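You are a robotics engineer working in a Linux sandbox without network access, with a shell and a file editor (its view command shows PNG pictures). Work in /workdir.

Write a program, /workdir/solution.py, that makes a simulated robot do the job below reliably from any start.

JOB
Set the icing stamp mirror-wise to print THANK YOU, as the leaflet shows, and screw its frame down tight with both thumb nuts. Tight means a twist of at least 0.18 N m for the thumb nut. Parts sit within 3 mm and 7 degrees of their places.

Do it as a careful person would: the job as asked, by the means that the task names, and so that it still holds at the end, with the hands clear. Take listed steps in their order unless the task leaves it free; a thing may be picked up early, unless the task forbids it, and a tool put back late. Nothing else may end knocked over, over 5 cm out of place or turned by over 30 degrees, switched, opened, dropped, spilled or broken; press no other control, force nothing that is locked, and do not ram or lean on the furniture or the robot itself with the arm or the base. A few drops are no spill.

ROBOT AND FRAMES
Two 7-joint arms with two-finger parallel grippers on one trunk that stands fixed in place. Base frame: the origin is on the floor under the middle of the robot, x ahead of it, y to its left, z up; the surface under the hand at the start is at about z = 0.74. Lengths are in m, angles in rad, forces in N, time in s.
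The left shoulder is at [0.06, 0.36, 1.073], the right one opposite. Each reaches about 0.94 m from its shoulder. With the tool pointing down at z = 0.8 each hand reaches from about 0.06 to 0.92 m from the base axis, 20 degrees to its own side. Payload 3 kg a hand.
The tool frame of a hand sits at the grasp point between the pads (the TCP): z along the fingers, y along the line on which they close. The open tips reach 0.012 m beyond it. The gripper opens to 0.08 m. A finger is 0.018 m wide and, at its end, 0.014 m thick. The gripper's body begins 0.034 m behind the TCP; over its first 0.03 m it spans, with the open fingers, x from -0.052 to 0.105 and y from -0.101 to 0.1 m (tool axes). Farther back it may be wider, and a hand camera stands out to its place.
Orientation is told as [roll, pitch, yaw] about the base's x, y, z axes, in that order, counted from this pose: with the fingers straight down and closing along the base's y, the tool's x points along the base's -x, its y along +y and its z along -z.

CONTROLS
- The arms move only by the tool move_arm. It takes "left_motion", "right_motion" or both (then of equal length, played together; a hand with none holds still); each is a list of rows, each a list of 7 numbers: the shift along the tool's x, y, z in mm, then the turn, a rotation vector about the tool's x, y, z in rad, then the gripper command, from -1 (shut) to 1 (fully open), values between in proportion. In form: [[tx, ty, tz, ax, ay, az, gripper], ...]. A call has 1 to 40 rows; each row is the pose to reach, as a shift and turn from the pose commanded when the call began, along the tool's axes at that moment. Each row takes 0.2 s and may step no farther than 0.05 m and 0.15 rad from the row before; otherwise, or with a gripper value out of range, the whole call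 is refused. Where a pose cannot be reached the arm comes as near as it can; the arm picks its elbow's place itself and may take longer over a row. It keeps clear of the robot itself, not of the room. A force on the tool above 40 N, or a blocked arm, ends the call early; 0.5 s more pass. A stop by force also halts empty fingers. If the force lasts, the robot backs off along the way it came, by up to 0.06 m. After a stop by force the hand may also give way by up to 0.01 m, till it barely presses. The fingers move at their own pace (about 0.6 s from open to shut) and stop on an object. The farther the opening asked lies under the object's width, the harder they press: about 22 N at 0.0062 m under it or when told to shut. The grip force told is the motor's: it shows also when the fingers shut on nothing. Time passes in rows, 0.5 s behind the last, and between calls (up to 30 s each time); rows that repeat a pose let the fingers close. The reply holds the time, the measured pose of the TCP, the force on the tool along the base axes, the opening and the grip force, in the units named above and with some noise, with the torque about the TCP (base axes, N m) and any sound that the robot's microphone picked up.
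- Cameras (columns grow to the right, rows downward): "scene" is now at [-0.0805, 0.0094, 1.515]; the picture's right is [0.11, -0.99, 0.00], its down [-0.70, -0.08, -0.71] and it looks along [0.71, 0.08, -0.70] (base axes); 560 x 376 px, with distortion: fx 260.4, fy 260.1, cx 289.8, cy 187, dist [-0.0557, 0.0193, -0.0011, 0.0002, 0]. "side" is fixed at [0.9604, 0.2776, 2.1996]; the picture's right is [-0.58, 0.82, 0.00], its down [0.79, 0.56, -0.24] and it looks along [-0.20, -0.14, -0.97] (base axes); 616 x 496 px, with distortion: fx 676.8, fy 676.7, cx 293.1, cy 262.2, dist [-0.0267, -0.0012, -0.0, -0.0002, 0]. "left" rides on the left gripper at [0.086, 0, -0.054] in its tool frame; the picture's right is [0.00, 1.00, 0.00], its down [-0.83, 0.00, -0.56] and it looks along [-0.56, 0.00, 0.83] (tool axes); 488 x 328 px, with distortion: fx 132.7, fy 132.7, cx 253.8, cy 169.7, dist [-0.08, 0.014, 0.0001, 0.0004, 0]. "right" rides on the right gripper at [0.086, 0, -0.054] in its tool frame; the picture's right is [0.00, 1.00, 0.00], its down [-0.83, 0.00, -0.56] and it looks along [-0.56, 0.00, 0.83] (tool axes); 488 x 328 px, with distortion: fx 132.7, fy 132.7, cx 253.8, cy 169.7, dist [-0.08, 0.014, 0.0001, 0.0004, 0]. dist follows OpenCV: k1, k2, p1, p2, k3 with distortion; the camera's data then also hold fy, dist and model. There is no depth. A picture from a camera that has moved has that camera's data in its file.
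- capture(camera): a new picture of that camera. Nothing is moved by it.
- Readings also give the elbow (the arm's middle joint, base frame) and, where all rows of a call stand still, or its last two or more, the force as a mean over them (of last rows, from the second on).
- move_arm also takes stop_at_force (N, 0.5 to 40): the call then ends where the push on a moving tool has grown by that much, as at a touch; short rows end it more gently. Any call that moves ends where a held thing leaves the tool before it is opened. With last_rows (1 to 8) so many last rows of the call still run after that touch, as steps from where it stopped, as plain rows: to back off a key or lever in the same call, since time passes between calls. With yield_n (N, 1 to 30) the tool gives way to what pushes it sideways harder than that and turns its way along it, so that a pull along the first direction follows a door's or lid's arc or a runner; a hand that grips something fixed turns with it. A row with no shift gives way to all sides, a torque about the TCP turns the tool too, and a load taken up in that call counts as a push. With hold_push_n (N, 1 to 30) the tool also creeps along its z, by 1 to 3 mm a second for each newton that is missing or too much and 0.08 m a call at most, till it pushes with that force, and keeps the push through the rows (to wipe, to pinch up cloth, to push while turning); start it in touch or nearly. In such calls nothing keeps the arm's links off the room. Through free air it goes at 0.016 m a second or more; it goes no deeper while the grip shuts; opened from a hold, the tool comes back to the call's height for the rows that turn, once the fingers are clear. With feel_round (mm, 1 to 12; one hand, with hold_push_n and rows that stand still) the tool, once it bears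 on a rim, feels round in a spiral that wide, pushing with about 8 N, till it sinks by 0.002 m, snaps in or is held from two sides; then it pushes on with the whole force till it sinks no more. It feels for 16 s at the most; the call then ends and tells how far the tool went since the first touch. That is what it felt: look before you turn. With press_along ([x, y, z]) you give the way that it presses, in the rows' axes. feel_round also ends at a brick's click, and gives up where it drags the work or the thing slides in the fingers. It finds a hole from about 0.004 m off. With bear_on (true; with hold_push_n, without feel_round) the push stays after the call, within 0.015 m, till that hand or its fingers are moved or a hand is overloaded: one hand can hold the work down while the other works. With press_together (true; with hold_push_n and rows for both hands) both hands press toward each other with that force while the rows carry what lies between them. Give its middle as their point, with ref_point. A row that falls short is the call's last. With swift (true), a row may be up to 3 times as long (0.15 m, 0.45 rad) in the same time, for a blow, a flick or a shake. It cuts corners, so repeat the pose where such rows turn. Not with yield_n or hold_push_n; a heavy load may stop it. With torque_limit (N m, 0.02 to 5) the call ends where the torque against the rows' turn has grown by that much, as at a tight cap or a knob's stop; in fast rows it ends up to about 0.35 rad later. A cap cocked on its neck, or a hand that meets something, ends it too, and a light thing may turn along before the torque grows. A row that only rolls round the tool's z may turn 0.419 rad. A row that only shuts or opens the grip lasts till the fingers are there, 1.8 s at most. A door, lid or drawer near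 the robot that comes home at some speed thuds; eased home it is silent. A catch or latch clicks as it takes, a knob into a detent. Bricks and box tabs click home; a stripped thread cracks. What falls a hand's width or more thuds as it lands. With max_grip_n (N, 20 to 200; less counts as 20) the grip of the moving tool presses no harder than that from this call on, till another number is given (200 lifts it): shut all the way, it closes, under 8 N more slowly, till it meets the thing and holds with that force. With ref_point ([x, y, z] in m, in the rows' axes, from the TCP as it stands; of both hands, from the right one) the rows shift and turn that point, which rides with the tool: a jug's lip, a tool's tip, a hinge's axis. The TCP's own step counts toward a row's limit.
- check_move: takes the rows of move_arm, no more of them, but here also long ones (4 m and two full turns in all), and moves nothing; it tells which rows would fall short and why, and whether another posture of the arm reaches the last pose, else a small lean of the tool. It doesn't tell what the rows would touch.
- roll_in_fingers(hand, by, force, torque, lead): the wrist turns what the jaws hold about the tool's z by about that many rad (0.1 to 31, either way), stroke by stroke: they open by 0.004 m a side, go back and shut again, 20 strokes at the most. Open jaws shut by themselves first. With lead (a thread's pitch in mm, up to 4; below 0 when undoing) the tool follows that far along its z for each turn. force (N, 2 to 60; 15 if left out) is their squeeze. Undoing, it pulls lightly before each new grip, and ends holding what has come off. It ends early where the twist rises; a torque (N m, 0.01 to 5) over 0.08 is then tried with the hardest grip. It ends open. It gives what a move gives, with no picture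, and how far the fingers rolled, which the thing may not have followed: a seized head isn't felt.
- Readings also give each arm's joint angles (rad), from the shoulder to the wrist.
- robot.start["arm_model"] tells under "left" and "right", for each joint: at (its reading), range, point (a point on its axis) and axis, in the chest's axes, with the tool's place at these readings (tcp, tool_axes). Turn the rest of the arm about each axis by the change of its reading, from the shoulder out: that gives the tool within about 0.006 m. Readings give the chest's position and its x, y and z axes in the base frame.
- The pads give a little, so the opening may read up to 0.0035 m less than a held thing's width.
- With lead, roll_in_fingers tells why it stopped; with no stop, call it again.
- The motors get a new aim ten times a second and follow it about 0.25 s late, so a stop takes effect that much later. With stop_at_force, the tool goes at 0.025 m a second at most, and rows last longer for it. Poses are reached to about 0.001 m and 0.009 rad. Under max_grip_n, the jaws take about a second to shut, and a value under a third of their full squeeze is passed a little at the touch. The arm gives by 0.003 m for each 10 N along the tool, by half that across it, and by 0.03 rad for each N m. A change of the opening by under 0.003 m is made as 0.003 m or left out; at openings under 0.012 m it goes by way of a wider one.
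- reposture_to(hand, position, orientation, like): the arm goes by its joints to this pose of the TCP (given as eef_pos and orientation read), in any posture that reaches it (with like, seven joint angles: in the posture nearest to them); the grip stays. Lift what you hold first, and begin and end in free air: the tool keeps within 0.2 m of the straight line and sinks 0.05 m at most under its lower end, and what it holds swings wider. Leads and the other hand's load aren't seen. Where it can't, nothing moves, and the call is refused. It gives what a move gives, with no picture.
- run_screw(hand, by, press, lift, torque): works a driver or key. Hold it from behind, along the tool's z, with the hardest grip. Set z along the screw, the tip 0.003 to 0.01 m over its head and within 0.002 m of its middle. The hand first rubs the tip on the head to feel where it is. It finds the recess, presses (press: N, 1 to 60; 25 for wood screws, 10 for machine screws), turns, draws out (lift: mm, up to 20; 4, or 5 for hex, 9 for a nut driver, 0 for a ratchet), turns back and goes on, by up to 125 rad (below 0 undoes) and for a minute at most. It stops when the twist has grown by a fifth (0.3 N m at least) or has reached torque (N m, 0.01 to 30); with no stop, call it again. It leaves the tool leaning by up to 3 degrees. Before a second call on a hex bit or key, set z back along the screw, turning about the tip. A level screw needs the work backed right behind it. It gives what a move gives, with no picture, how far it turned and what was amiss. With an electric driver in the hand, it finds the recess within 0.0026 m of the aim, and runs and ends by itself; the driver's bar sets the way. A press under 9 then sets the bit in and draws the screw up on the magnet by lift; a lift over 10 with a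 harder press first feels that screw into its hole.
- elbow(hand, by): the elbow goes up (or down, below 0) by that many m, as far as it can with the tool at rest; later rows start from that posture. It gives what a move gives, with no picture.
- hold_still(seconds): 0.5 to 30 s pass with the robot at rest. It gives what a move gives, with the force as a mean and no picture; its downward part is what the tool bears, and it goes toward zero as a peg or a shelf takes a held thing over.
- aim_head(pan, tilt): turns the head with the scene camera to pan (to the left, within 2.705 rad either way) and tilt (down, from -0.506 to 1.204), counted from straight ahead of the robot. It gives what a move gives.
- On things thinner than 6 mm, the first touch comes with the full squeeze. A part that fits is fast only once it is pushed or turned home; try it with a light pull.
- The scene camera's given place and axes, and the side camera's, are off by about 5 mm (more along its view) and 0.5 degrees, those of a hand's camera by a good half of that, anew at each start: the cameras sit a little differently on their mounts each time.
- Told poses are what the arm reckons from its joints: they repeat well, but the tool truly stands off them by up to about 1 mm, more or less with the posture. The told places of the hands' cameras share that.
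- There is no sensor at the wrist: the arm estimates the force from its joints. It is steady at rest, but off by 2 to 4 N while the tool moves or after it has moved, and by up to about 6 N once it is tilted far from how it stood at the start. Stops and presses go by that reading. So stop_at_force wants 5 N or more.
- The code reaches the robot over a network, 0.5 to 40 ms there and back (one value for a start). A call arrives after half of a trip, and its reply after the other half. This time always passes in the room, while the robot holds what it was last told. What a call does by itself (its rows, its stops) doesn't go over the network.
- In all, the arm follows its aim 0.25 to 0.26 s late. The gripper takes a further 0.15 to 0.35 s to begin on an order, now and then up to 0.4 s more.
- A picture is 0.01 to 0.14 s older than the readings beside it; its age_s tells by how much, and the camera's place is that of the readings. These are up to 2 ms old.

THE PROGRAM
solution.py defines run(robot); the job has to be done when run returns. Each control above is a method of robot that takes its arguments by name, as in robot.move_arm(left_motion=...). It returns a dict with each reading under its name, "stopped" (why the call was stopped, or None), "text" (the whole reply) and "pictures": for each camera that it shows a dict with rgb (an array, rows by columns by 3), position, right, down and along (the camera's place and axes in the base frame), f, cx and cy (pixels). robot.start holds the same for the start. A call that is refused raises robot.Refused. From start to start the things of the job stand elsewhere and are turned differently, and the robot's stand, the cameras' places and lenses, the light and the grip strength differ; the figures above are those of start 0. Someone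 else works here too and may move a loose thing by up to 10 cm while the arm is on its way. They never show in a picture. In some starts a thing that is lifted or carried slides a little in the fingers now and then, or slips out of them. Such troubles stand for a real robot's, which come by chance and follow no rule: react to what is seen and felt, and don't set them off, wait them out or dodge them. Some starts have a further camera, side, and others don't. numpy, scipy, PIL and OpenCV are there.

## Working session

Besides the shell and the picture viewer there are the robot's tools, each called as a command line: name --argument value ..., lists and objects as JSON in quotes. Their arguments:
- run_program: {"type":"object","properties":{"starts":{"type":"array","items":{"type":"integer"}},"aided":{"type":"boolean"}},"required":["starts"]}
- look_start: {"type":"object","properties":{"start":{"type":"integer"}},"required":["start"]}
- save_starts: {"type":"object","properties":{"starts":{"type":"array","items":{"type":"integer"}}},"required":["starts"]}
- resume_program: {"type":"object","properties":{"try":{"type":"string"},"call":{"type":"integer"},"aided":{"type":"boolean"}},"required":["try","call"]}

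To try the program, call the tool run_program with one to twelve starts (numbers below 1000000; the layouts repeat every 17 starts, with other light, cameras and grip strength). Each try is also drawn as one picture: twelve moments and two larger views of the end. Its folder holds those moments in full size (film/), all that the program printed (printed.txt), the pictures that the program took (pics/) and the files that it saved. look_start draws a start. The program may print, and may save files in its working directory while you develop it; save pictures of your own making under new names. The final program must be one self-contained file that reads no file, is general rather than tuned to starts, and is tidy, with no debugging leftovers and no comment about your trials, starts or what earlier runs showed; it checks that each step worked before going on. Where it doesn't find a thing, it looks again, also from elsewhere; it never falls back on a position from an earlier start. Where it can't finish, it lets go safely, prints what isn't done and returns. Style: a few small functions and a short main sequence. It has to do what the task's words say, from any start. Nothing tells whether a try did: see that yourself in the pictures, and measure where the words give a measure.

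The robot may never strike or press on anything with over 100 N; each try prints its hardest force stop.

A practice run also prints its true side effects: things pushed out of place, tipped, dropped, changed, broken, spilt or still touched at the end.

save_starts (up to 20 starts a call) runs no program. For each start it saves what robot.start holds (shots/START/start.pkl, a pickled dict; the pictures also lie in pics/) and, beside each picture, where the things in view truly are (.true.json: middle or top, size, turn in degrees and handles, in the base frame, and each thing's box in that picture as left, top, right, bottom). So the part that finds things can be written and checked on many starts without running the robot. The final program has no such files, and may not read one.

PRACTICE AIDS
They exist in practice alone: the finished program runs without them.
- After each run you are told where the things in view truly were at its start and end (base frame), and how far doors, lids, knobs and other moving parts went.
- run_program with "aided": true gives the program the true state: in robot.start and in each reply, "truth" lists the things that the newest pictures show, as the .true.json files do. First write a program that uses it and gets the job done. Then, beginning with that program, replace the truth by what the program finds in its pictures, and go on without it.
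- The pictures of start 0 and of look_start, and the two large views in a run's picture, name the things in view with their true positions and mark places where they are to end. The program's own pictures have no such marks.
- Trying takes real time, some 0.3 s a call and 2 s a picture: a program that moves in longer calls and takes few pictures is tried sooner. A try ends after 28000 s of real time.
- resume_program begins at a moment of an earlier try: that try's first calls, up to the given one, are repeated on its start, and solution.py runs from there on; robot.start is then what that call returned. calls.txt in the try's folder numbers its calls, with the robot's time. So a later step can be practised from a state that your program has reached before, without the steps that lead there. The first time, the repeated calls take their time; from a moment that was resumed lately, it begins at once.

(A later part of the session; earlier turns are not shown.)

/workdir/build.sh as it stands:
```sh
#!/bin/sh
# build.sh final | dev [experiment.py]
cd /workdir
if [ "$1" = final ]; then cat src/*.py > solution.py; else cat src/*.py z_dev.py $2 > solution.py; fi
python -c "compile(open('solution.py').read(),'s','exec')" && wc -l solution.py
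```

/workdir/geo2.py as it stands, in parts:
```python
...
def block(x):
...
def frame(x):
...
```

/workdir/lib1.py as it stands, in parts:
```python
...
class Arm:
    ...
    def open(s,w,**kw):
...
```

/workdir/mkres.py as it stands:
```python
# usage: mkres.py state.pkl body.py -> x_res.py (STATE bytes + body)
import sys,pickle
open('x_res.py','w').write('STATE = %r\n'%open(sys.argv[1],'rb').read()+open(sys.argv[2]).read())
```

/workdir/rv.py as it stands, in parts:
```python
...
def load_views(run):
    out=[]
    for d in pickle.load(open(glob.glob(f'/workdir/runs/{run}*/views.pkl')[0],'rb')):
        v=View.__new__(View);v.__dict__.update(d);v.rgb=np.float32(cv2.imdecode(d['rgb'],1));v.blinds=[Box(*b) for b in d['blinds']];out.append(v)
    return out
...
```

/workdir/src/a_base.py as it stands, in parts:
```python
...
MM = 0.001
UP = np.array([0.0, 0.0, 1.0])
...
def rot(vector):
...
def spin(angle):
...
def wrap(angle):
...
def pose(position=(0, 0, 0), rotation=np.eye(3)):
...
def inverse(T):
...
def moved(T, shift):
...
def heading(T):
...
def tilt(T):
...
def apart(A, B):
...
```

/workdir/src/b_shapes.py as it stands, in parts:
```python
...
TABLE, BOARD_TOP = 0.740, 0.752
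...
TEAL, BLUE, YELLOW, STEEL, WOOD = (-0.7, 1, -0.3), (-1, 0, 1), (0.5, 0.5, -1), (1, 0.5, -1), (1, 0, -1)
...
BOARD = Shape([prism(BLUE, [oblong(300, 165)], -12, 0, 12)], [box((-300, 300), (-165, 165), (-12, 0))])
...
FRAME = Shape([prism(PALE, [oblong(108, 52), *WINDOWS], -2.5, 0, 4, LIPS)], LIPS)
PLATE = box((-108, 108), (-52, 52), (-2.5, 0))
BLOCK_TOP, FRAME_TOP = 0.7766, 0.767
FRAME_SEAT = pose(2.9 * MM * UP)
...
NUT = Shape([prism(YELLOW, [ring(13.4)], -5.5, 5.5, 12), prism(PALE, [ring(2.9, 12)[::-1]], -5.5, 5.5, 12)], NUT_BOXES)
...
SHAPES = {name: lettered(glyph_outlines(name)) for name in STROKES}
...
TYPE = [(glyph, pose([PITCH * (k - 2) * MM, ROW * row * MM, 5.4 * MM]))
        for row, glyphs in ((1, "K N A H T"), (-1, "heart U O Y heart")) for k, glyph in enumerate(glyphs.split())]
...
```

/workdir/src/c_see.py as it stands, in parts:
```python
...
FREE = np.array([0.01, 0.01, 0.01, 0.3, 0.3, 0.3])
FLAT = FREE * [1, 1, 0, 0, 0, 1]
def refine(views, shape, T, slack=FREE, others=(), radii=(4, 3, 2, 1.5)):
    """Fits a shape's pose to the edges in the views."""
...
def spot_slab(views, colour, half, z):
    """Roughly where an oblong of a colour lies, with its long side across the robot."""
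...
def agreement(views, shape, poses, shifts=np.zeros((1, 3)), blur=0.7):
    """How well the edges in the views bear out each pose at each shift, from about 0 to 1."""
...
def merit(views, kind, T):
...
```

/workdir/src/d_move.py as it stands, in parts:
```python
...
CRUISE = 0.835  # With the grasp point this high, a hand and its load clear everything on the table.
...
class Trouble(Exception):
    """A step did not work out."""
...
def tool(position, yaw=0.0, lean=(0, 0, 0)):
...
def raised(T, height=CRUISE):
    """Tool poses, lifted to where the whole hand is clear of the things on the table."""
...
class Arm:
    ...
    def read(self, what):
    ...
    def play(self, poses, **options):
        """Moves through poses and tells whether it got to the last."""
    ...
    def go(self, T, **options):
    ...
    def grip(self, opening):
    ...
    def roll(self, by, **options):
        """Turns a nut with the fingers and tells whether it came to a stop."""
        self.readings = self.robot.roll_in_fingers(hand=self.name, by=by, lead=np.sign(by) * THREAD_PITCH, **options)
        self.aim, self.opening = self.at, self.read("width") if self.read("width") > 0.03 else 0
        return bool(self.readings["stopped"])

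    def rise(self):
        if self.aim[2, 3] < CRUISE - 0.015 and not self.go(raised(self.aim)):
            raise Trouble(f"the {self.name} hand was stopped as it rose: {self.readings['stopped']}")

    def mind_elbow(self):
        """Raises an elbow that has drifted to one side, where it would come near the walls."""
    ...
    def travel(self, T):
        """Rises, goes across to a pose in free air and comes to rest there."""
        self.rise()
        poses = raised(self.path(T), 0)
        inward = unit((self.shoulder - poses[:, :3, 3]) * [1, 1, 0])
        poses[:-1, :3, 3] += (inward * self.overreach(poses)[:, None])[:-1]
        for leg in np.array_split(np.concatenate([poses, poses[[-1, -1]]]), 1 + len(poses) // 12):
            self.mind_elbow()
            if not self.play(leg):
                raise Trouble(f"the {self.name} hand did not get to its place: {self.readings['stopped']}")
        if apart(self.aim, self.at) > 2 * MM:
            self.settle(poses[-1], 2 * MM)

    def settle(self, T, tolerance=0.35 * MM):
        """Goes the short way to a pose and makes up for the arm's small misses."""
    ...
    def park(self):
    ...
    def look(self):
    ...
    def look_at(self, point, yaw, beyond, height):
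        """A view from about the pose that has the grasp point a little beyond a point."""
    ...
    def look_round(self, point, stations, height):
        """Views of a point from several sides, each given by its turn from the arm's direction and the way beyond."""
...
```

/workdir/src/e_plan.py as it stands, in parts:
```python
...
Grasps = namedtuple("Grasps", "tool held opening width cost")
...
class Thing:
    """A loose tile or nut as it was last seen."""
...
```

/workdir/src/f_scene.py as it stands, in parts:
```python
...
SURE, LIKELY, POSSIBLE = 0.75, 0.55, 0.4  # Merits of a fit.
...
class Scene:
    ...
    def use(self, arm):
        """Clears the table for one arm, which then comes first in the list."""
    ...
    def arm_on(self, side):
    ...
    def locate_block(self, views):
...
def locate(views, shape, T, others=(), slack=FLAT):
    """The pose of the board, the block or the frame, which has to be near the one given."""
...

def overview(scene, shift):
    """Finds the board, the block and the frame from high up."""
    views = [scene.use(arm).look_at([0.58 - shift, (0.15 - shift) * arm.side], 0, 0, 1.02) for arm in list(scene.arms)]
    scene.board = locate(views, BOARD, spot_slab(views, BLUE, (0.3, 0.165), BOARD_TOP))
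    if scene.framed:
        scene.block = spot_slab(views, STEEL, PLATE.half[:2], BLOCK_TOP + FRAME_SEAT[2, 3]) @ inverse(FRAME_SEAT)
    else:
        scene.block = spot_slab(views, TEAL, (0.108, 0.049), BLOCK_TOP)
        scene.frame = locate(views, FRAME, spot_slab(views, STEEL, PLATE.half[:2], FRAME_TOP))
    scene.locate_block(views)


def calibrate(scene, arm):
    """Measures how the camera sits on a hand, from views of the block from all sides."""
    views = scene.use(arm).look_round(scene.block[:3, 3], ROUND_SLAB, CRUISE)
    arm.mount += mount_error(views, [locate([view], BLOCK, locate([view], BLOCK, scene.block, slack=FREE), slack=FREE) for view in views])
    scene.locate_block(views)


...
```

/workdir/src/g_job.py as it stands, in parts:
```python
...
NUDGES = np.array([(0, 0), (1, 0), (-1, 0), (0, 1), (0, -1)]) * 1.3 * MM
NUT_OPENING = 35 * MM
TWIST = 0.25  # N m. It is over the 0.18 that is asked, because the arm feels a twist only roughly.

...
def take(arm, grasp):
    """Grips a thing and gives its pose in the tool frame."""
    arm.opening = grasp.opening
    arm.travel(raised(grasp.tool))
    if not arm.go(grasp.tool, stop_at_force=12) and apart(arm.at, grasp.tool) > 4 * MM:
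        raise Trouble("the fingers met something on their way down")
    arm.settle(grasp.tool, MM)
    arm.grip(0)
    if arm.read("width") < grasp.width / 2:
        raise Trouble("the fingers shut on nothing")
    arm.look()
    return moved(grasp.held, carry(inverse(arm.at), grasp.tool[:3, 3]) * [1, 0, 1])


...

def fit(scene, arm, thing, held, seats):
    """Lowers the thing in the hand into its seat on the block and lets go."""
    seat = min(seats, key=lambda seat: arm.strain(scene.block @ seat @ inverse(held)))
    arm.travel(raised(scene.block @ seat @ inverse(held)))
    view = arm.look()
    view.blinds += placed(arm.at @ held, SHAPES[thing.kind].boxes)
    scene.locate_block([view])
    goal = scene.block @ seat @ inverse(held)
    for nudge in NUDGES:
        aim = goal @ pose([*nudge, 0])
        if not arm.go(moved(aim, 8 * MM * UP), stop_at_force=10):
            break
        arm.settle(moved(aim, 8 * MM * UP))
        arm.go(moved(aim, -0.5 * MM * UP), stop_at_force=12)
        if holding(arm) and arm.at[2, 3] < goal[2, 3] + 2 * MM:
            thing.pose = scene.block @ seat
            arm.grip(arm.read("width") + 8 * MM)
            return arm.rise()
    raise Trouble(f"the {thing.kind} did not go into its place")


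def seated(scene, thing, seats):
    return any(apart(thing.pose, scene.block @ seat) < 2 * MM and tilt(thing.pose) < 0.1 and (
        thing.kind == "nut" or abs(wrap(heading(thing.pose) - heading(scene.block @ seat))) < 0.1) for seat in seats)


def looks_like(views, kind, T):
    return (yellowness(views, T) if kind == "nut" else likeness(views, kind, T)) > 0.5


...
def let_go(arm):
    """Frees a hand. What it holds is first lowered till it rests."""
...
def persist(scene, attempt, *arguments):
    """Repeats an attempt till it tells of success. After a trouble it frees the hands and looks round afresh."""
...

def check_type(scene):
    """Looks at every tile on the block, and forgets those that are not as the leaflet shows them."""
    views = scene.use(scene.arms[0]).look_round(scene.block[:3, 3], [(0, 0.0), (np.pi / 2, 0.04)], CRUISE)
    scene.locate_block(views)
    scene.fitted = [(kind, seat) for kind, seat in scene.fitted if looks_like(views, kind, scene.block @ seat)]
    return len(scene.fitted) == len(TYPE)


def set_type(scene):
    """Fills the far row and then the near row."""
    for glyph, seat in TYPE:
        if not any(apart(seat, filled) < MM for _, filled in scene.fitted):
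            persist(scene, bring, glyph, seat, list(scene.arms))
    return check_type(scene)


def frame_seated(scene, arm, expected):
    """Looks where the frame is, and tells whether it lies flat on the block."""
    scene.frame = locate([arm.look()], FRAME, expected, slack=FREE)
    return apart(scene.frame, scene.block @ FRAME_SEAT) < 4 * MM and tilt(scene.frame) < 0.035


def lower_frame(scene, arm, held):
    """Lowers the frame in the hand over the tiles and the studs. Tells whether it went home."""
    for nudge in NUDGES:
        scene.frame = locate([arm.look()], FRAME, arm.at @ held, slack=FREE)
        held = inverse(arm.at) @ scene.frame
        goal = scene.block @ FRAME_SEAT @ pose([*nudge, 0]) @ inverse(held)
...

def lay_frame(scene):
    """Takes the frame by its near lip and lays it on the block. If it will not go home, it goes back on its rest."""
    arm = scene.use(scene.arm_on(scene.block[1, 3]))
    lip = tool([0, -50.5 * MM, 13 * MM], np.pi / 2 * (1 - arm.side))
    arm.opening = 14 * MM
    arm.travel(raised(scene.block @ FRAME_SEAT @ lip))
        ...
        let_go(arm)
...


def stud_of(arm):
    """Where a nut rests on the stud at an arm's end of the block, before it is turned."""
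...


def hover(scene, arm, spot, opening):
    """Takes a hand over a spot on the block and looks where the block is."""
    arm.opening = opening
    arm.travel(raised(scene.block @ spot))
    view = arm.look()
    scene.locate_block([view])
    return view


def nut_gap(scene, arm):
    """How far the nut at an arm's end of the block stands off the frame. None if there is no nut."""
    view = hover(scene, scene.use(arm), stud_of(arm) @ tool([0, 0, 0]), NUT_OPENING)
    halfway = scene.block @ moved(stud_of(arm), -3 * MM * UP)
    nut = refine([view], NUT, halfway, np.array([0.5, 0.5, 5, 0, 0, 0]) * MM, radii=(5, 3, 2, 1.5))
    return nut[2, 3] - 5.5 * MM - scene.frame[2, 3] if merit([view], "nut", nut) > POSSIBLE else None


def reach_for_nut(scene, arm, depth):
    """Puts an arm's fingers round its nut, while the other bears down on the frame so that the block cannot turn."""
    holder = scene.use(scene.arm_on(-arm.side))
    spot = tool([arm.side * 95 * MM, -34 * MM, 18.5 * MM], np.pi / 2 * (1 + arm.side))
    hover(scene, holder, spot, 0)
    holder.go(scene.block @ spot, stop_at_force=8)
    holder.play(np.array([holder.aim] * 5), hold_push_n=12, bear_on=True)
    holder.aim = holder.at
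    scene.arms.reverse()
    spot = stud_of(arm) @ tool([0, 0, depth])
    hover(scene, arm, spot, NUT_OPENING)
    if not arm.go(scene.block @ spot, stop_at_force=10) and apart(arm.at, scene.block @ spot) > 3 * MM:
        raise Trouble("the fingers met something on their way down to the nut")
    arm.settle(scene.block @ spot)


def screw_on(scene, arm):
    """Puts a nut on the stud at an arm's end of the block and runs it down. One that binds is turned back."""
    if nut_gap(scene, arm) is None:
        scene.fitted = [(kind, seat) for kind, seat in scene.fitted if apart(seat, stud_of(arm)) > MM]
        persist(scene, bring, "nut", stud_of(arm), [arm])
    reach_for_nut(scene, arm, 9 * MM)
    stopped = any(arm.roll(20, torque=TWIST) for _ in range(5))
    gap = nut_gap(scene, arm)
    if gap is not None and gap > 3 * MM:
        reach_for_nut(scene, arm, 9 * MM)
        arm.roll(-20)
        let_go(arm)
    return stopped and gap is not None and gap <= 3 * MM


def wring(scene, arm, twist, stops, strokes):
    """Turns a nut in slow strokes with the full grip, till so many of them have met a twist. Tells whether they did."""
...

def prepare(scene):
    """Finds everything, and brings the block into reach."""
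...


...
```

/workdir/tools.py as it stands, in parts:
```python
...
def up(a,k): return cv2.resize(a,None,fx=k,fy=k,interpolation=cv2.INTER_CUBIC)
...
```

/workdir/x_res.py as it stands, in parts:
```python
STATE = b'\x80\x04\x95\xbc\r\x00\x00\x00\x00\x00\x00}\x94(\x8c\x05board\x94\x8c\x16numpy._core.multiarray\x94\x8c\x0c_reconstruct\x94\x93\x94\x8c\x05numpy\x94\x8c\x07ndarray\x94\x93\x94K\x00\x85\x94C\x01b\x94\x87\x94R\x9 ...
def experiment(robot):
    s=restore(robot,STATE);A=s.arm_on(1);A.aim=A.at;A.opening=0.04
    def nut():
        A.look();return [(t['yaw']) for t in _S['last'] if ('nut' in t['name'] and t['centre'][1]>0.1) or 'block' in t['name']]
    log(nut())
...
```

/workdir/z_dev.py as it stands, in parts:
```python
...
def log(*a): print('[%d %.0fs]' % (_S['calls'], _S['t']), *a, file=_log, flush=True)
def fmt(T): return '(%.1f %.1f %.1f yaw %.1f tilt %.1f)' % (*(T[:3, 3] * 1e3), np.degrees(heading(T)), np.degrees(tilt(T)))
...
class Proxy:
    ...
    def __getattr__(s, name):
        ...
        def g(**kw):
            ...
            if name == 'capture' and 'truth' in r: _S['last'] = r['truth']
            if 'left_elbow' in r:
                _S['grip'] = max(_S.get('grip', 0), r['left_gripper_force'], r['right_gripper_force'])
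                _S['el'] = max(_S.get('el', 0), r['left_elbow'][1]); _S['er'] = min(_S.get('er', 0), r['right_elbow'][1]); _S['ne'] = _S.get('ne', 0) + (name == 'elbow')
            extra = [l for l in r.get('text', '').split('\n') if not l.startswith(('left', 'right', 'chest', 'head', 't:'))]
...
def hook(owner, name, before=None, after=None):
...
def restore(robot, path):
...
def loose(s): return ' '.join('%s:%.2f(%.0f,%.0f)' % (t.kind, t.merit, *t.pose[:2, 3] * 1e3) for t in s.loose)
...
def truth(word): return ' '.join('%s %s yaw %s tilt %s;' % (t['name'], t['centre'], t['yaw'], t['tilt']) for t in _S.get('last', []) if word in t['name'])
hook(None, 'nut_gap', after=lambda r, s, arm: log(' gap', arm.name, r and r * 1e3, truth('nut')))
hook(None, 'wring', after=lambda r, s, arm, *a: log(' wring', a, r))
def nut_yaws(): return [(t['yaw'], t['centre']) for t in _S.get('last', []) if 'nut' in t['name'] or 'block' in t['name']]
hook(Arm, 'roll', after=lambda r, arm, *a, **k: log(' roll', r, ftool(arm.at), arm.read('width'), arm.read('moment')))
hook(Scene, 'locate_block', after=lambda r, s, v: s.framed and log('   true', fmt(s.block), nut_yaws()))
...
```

```bash
cd /workdir && cp -r src src_bak2 && python - <<'E'
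def sub(path,a,b):
    s=open(path).read();assert s.count(a)==1,(path,a,s.count(a));open(path,'w').write(s.replace(a,b))
def between(path,a,b,new):
    s=open(path).read();i=s.index(a);j=s.index(b,i) if b else len(s);open(path,'w').write(s[:i]+new+s[j:])
F='src/f_scene.py';G='src/g_job.py';D='src/d_move.py'
sub(D,'''CRUISE - 0.015 and not self.go(raised(self.aim)):''','''CRUISE - 0.015 and not self.go(raised(self.aim)) and self.readings["stopped"]:''')
sub(D,'''        self.readings = self.robot.roll_in_fingers(''','''        self.mind_elbow()
        self.readings = self.robot.roll_in_fingers(''')
between(F,'def overview(','def calibrate(','''def spot_frame(views):
    """The frame, which lies on its rest unless it has fallen on to the board or the tiles, or leans between."""
    def fit(height, lean, slack):
        rough = spot_slab(views, STEEL, PLATE.half[:2], height) @ pose(rotation=rot([lean, 0, 0]))
        T = refine(views, FRAME, rough, slack, radii=(8, 5, 3, 2, 1.5))
        return agreement(views, FRAME, T[None]).item(), T

    fits = [fit(FRAME_TOP, 0, FLAT)]
    if fits[0][0] < SURE:
        fits += [fit(height, lean, FREE) for height in (0.76, 0.773, 0.786, 0.799) for lean in (-0.2, 0, 0.2, 0.4)]
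    return max(fits, key=lambda fit: fit[0])[1]


def overview(scene, shift):
    """Finds the board, the frame and the block from high up."""
    views = [scene.use(arm).look_at([0.58 - shift, (0.15 - shift) * arm.side], 0, 0, 1.02) for arm in list(scene.arms)]
    scene.board = locate(views, BOARD, spot_slab(views, BLUE, (0.3, 0.165), BOARD_TOP))
    if scene.framed:
        scene.block = spot_slab(views, STEEL, PLATE.half[:2], BLOCK_TOP + FRAME_SEAT[2, 3]) @ inverse(FRAME_SEAT)
    else:
        scene.frame = spot_frame(views)
        scene.block = spot_slab(views, TEAL, (0.108, 0.049), BLOCK_TOP)
    scene.locate_block(views)


''')
sub(G,'''    arm.look()
    return moved(grasp.held''','''    return moved(grasp.held''')
sub(G,'''def fit(scene, arm, thing, held, seats):''','''def after_slide(view, arm, thing, held):
    """A held thing's pose in the tool frame, allowing for how far it is seen to have slid down in the fingers."""
    slides = np.arange(-3, 10) * MM
    slide = slides[agreement([view], SHAPES[thing.kind], arm.at @ moved(held, np.outer(slides, UP))).argmax()]
    return moved(held, (slide - 0.5 * MM) * UP) if slide > 2.5 * MM else held


def fit(scene, arm, thing, held, seats):''')
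sub(G,'''    view = arm.look()
    view.blinds +=''','''    view = arm.look()
    held = after_slide(view, arm, thing, held)
    view.blinds +=''')
between(G,'def seated(','def looks_like(','''def seated(scene, thing, seats):
    if thing.kind == "nut":
        return apart(thing.pose, scene.block @ seats[0]) < 4 * MM and tilt(thing.pose) < 0.1
    return any(apart(thing.pose, scene.block @ seat) < 2 * MM and tilt(thing.pose) < 0.1
               and abs(wrap(heading(thing.pose) - heading(scene.block @ seat))) < 0.1 for seat in seats)


''')
between(G,'def check_type(','def frame_seated(','''def check_type(scene):
    """Looks at every tile on the block. Those that do not seem as the leaflet shows them count as loose again."""
    views = scene.use(scene.arms[0]).look_round(scene.block[:3, 3], [(0, 0.0), (np.pi / 2, 0.04)], CRUISE)
    scene.locate_block(views)
    fitted, scene.fitted = scene.fitted, []
    for kind, seat in fitted:
        if looks_like(views, kind, scene.block @ seat):
            scene.fitted.append((kind, seat))
        else:
            scene.loose.append(Thing(SURE, kind, scene.block @ seat))


def fill_pockets(scene):
    for glyph, seat in TYPE:
        if not any(apart(seat, filled) < MM for _, filled in scene.fitted):
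            persist(scene, bring, glyph, seat, list(scene.arms))


def set_type(scene):
    """Fills the far row and then the near row, looks them over and puts right what is amiss."""
    fill_pockets(scene)
    check_type(scene)
    fill_pockets(scene)
    return True


''')
between(G,'def lay_frame(','def stud_of(','''def take_frame(scene, arm, lip):
    arm.opening = 14 * MM
    arm.travel(raised(scene.frame @ lip))
    scene.frame = locate([arm.look()], FRAME, scene.frame, slack=FREE if tilt(scene.frame) else FLAT)
    return take(arm, Grasps(scene.frame @ lip, inverse(lip), 14 * MM, 3 * MM, 0))


def lay_frame(scene):
    """Lays the frame on the block, held by its near lip. If it has fallen or will not go home, it goes back first."""
    arm = scene.use(scene.arm_on(scene.block[1, 3]))
    lip = tool([0, -50.5 * MM, 13 * MM], np.pi / 2 * (1 - arm.side))
    fallen = apart(scene.frame, scene.frame_rest) > 15 * MM or tilt(scene.frame) > 0.1
    if not fallen:
        hover(scene, arm, FRAME_SEAT @ lip, 14 * MM)
    held = take_frame(scene, arm, lip)
    if not fallen and lower_frame(scene, arm, held):
        arm.grip(7.5 * MM)
        arm.rise()
        scene.framed = frame_seated(scene, arm, scene.frame)
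        return scene.framed
    arm.travel(raised(scene.frame_rest @ lip))
    let_go(arm)
    overview(scene, 0)
    scene.frame_rest = scene.frame
    set_type(scene)
    return False


''')
sub(G,'''    for nudge in NUDGES:
        scene.frame = locate(''','''    arm.travel(raised(scene.block @ FRAME_SEAT @ inverse(held)))
    for nudge in NUDGES:
        scene.frame = locate(''')
between(G,'def hover(','def nut_gap(','')
sub(G,'def frame_seated(','''def hover(scene, arm, spot, opening):
    """Takes a hand over a spot on the block and looks where the block is."""
    arm.opening = opening
    arm.travel(raised(scene.block @ spot))
    view = arm.look()
    scene.locate_block([view])
    return view


def frame_seated(''')
between(G,'def nut_gap(','def prepare(','''def nut_gap(scene, arm):
    """How far the nut at an arm's end of the block stands off the frame. Infinite if there is no nut."""
    view = hover(scene, scene.use(arm), stud_of(arm) @ tool([0, 0, 0]), NUT_OPENING)
    halfway = scene.block @ moved(stud_of(arm), -3 * MM * UP)
    nut = refine([view], NUT, halfway, np.array([0.5, 0.5, 5, 0, 0, 0]) * MM, radii=(5, 3, 2, 1.5))
    return nut[2, 3] - 5.5 * MM - scene.frame[2, 3] if merit([view], "nut", nut) > POSSIBLE else np.inf


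def reach_for_nut(scene, arm):
    """Puts an arm's fingers round its nut, while the other bears down on the frame so that the block cannot turn."""
    holder = scene.use(scene.arm_on(-arm.side))
    spot = tool([arm.side * 95 * MM, -34 * MM, 18.5 * MM], np.pi / 2 * (1 + arm.side))
    hover(scene, holder, spot, 0)
    holder.go(scene.block @ spot, stop_at_force=8)
    holder.play(np.array([holder.aim] * 5), hold_push_n=12, bear_on=True)
    holder.aim = holder.at
    scene.arms.reverse()
    spot = stud_of(arm) @ tool([0, 0, 6 * MM])
    hover(scene, arm, spot, NUT_OPENING)
    if not arm.go(scene.block @ spot, stop_at_force=10) and apart(arm.at, scene.block @ spot) > 3 * MM:
        raise Trouble("the fingers met something on their way down to the nut")


def centre_on_nut(scene, arm, height, yaw):
    """Sets the open fingers afresh round the nut, since the block gives a little as the nut is turned."""
    arm.opening = NUT_OPENING
    arm.go(tool([*arm.aim[:2, 3], BLOCK_TOP + height], yaw))
    arm.mind_elbow()
    scene.locate_block([arm.look()])
    arm.settle(tool([*(scene.block @ stud_of(arm))[:2, 3], BLOCK_TOP + height], yaw), 0.6 * MM)


def screw_on(scene, arm):
    """Puts a nut on the stud at an arm's end of the block and runs it down. One that binds is turned back."""
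    if nut_gap(scene, arm) == np.inf:
        scene.fitted = [(kind, seat) for kind, seat in scene.fitted if apart(seat, stud_of(arm)) > MM]
        persist(scene, bring, "nut", stud_of(arm), [arm])
    reach_for_nut(scene, arm)
    for _ in range(4):
        centre_on_nut(scene, arm, 21 * MM, 0)
        if arm.roll(20, torque=TWIST):
            break
    gap = nut_gap(scene, arm)
    if NUT_DOWN < gap < np.inf:
        reach_for_nut(scene, arm)
        arm.roll(-20)
        let_go(arm)
    return gap < NUT_DOWN


def wring(scene, arm, twist, stops, strokes):
    """Turns a nut in slow strokes with the full grip, till so many of them have met a twist. Tells whether they did."""
    for _ in range(strokes):
        centre_on_nut(scene, arm, 19 * MM, 0.4)
        arm.opening = 0
        stops -= not arm.play(arm.aim @ pose(rotation=spin(0.05 * np.r_[[0] * 5, 1:17])), torque_limit=twist)
        arm.grip(NUT_OPENING)
        if not stops:
            break
    return not stops


def tighten(scene, arm):
    """Draws a nut up tight, and then as much further as the grip allows, short of harm."""
    reach_for_nut(scene, arm)
    if not wring(scene, arm, TWIST - 0.03, 3, 10):
        return False
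    wring(scene, arm, TWIST + 0.1, 3, 12)
    return nut_gap(scene, arm) < NUT_DOWN


''')
sub(G,'NUT_OPENING = 35 * MM\n','NUT_OPENING, NUT_DOWN = 35 * MM, 1.5 * MM\n')
sub(D,'''        self.mind_elbow()
        self.readings = self.robot.roll_in_fingers(''','''        self.readings = self.robot.roll_in_fingers(''')
Z='z_dev.py'
sub(Z,"            if 'left_elbow' in r:\n","            if 'left_elbow' in r:\n                if r['left_elbow'][1] > 0.425 or r['right_elbow'][1] < -0.46: log('    ELBOW', name, r['left_elbow'], r['right_elbow'], r['left_eef_pos'], r['right_eef_pos'])\n")
sub(Z,"arm.read('width'), arm.read('moment')))","arm.read('width'), arm.read('moment'), [arm.readings[('left' if arm.side < 0 else 'right') + k] for k in ('_eef_pos', '_contact_force', '_orientation')]))")
sub(Z,"hook(None, 'wring',","hook(None, 'after_slide', after=lambda r, v, arm, t, h: apart(r, h) and log(' SLID', apart(r, h) * 1e3))\nhook(None, 'spot_frame', after=lambda r, v: log(' spot_frame', fmt(r), '%.2f' % agreement(v, FRAME, r[None]).item(), truth('stamp frame')))\nhook(None, 'wring',")
sub('rv.py',"glob.glob(f'/workdir/runs/{run}*/views.pkl')[0]","sorted(glob.glob(f'/workdir/runs/{run}*/views.pkl'))[0]")
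E
python lint.py; grep -h " gap " runs/027*/log.txt | awk '{print $5}' | cut -c1-4 | sort | uniq -c | tr '\n' ' '; grep -h "locate FRAME 2" runs/02[67]*/log.txt | awk '{print $6}' | sort | uniq -c | tr '\n' ' '; grep -h "STATE frame" runs/027*/log.txt; grep -c . runs/027_start0/calls.txt; grep -h " frame " runs/027*/log.txt | grep -v "STATE\|in hand\|screw_on\|tighten" | cut -c1-150
```

```text
unused ['run']
longest 138 lines 1435
      1 -1.0       1 -1.2       4 -1.4       7 -1.5       2 -1.6       6 -1.7       8 -1.8       1 -1.9       2 -2.0       1 -2.3       1 -2.4      11 None       1 0.83       1 0.84       1 0.86       2 0.89       1 0.90       1 0.94       6 0.95       5 0.96 [546 808s] STATE frame
[627 928s] STATE frame
[820 1207s] STATE frame
[572 846s] STATE frame
[576 854s] STATE frame
[598 897s] STATE frame
940
[563 824s]  frame True (-0.2 0.3 0.2 yaw 0.1 tilt 0.8) TRUE stamp frame d=[-0.1 -0.2  4.3] yaw -90.0 tilt 0
[566 825s]  frame True (-1.3 0.3 0.4 yaw 0.0 tilt 0.7) TRUE stamp frame d=[-0.  -2.4  4.1] yaw -90.0 tilt 0
[646 946s]  frame False (-1.4 -1.8 2.2 yaw -0.8 tilt 2.8) TRUE stamp frame d=[ 1.  -0.4  2.3] yaw -91.0 tilt 0
[654 952s]  frame True (1.4 0.3 0.6 yaw 0.2 tilt 0.7) TRUE stamp frame d=[0.9 1.4 3.9] yaw -91.0 tilt 0
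[657 954s]  frame True (1.5 2.4 -0.2 yaw 0.3 tilt 1.2) TRUE stamp frame d=[-0.1  1.6  4.7] yaw -91.0 tilt 0
[844 1235s]  frame True (0.1 -0.4 0.8 yaw 0.1 tilt 0.7) TRUE stamp frame d=[ 0.2 -0.9  3.7] yaw -98.0 tilt 0
[847 1238s]  frame True (0.0 0.8 0.1 yaw 0.2 tilt 1.2) TRUE stamp frame d=[-0.  -0.8  4.4] yaw -98.0 tilt 0
[594 873s]  frame True (0.4 0.9 1.0 yaw 0.2 tilt 1.0) TRUE stamp frame d=[-0.3 -0.3  3.5] yaw -101.0 tilt 0
[597 875s]  frame True (0.2 2.1 -0.5 yaw -0.2 tilt 0.9) TRUE stamp frame d=[ 0.4 -0.3  5. ] yaw -101.0 tilt 0
[598 874s]  frame True (0.3 0.0 1.3 yaw -0.1 tilt 0.6) TRUE stamp frame d=[-0.1 -1.   3.2] yaw -90.0 tilt 0
[601 877s]  frame True (1.0 1.0 0.4 yaw -0.2 tilt 0.9) TRUE stamp frame d=[-0.  -0.2  4.1] yaw -90.0 tilt 0
[622 926s]  frame True (0.3 -0.2 0.8 yaw 0.1 tilt 0.7) TRUE stamp frame d=[ 0.1 -0.2  3.7] yaw -91.0 tilt 0
[625 928s]  frame True (0.4 1.8 0.2 yaw 0.3 tilt 1.1) TRUE stamp frame d=[ 0.2 -0.1  4.3] yaw -91.0 tilt 0
```

```bash
cd /workdir && sed -i 's/arm = scene.use(scene.arm_on(scene.block\[1, 3\]))\n    lip/X/' src/g_job.py && python - <<'E'
s=open('src/g_job.py').read()
a='''    arm = scene.use(scene.arm_on(scene.block[1, 3]))
    lip = tool('''
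assert s.count(a)==1
open('src/g_job.py','w').write(s.replace(a,a.replace('scene.block[1, 3]','scene.frame_rest[1, 3]')))
E
cat > x7.py <<'E'
DROPS=[0.55,0.85,0.25,0.7]
_lower=lower_frame
def lower_frame(scene,arm,held):
    if not DROPS: return _lower(scene,arm,held)
    f=DROPS.pop(0);a=raised(arm.aim);b=raised(scene.block@FRAME_SEAT@inverse(held))
    arm.travel(moved(a,f*(b[:3,3]-a[:3,3])));arm.grip(0.03);arm.play(np.array([arm.aim]*3));arm.look();log('DROPPED',f,truth('stamp'),truth('rest'))
    raise Trouble('dropped')
def experiment(robot):
    s=restore(robot,STATE);L,R=s.arm_on(1),s.arm_on(-1)
    persist(s,lay_frame);log(truth('tile'),truth('rest'))
    for f in (screw_on,tighten):
        for a in (L,R): persist(s,f,a)
    for a in s.arms: let_go(a);a.park()
E
python mkres.py runs/027_start3/state_576.pkl x7.py && ./build.sh dev x_res.py
```

```text
1561 solution.py
```

resume_program --try "027_start3" --call 576 --aided true

```text
start 3: the program ran to its end; ended at 1968 s after 588 calls; force stops 0; side effects: none; picture: runs/028_start3/film.png
truly, at the start (base frame, m): stamp block middle [0.765, 0.045, 0.771], turned -90.0 degrees; letter t tile middle [0.901, 0.339, 0.75], turned -36.0 degrees; letter h tile middle [0.715, -0.127, 0.764], turned 67.0 degrees; letter a tile middle [0.541, -0.12, 0.764], turned 141.0 degrees; letter n tile middle [0.696, 0.193, 0.764], turned -142.0 degrees; letter k tile middle [0.685, 0.335, 0.764], turned -77.0 degrees; heart tile middle [0.861, -0.045, 0.764], turned 89.0 degrees; letter y tile middle [0.654, -0.194, 0.764], turned 26.0 degrees; letter o tile middle [0.763, 0.334, 0.764], turned 116.0 degrees; letter u tile middle [0.77, -0.269, 0.752], turned -89.0 degrees; heart tile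 middle [0.754, 0.199, 0.764], turned -9.0 degrees; stamp frame middle [0.61, 0.045, 0.771], turned -90.0 degrees; thumb nut middle [0.628, 0.286, 0.757], turned -73.0 degrees; thumb nut middle [0.575, -0.209, 0.757], turned 57.0 degrees; frame rest middle [0.61, 0.045, 0.758], turned -90.0 degrees; blue prep board middle [0.705, 0.045, 0.746], turned -90.0 degrees
truly, at the end (base frame, m): stamp block middle [0.75, 0.044, 0.771], turned -91.0 degrees; letter t tile middle [0.771, -0.002, 0.784], turned -91.0 degrees; letter h tile middle [0.772, 0.021, 0.784], turned 89.0 degrees; letter a tile middle [0.772, 0.044, 0.784], turned -91.0 degrees; letter n tile middle [0.772, 0.067, 0.784], turned 89.0 degrees; letter k tile middle [0.773, 0.09, 0.784], turned -91.0 degrees; heart tile middle [0.727, -0.002, 0.784], turned -91.0 degrees; letter y tile middle [0.728, 0.022, 0.784], turned -91.0 degrees; letter o tile middle [0.728, 0.044, 0.784], turned 89.0 degrees; letter u tile middle [0.729, 0.067, 0.784], turned -91.0 degrees; heart tile middle [0.729, 0.09, 0.784], turned -91.0 degrees; stamp frame middle [0.751, 0.044, 0.784], turned -91.0 degrees; thumb nut middle [0.748, -0.05, 0.785], turned -24.0 degrees; thumb nut middle [0.752, 0.138, 0.785], turned 22.0 degrees; door lever middle [0.389, 0.672, 1.021], turned to -0.0 degrees (shut 0.0, open 40.0); door middle [0.1, 0.672, 0.999], turned to 0.0 degrees (shut 0.0, open 100.0)
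truly, parts that move: door lever turns from 0 (shut) to 40 (open) degrees: -0 at the start, -0 to -0 on the way, -0 at the end; door turns from 0 (shut) to 100 (open) degrees: 0 at the start, 0 to 0 on the way, 0 at the end
grip 28.7 elbow 0.4691 troubles 7
```

```bash
cd /workdir; ls; wc -l src/*.py
```

```text
build.sh
cal0.npy
data.py
dev.py
ex1.py
ex2.py
geo1.py
geo2.py
glyphs.pkl
lib0.py
lib1.py
lint.py
mkres.py
mounts.pkl
nutlog.py
o1.txt
o2.txt
p.out
pics
runs
rv.py
shots
show.py
sliplog.py
solution.py
src
src_bak1
src_bak2
start0
t1.py
t10.py
t11.py
t12.py
t13.py
t14.py
t2.out
t2.py
t3.py
t4.py
t5.py
t6.py
t7.out
t7.py
t8.py
t9.py
t_mounts.py
tools.py
v
x1.py
x2.py
x3.py
x4.py
x5.py
x6.py
x7.py
x_res.py
z_dev.py
  115 src/a_base.py
  117 src/b_shapes.py
  309 src/c_see.py
  169 src/d_move.py
  159 src/e_plan.py
  194 src/f_scene.py
  372 src/g_job.py
 1435 total
```

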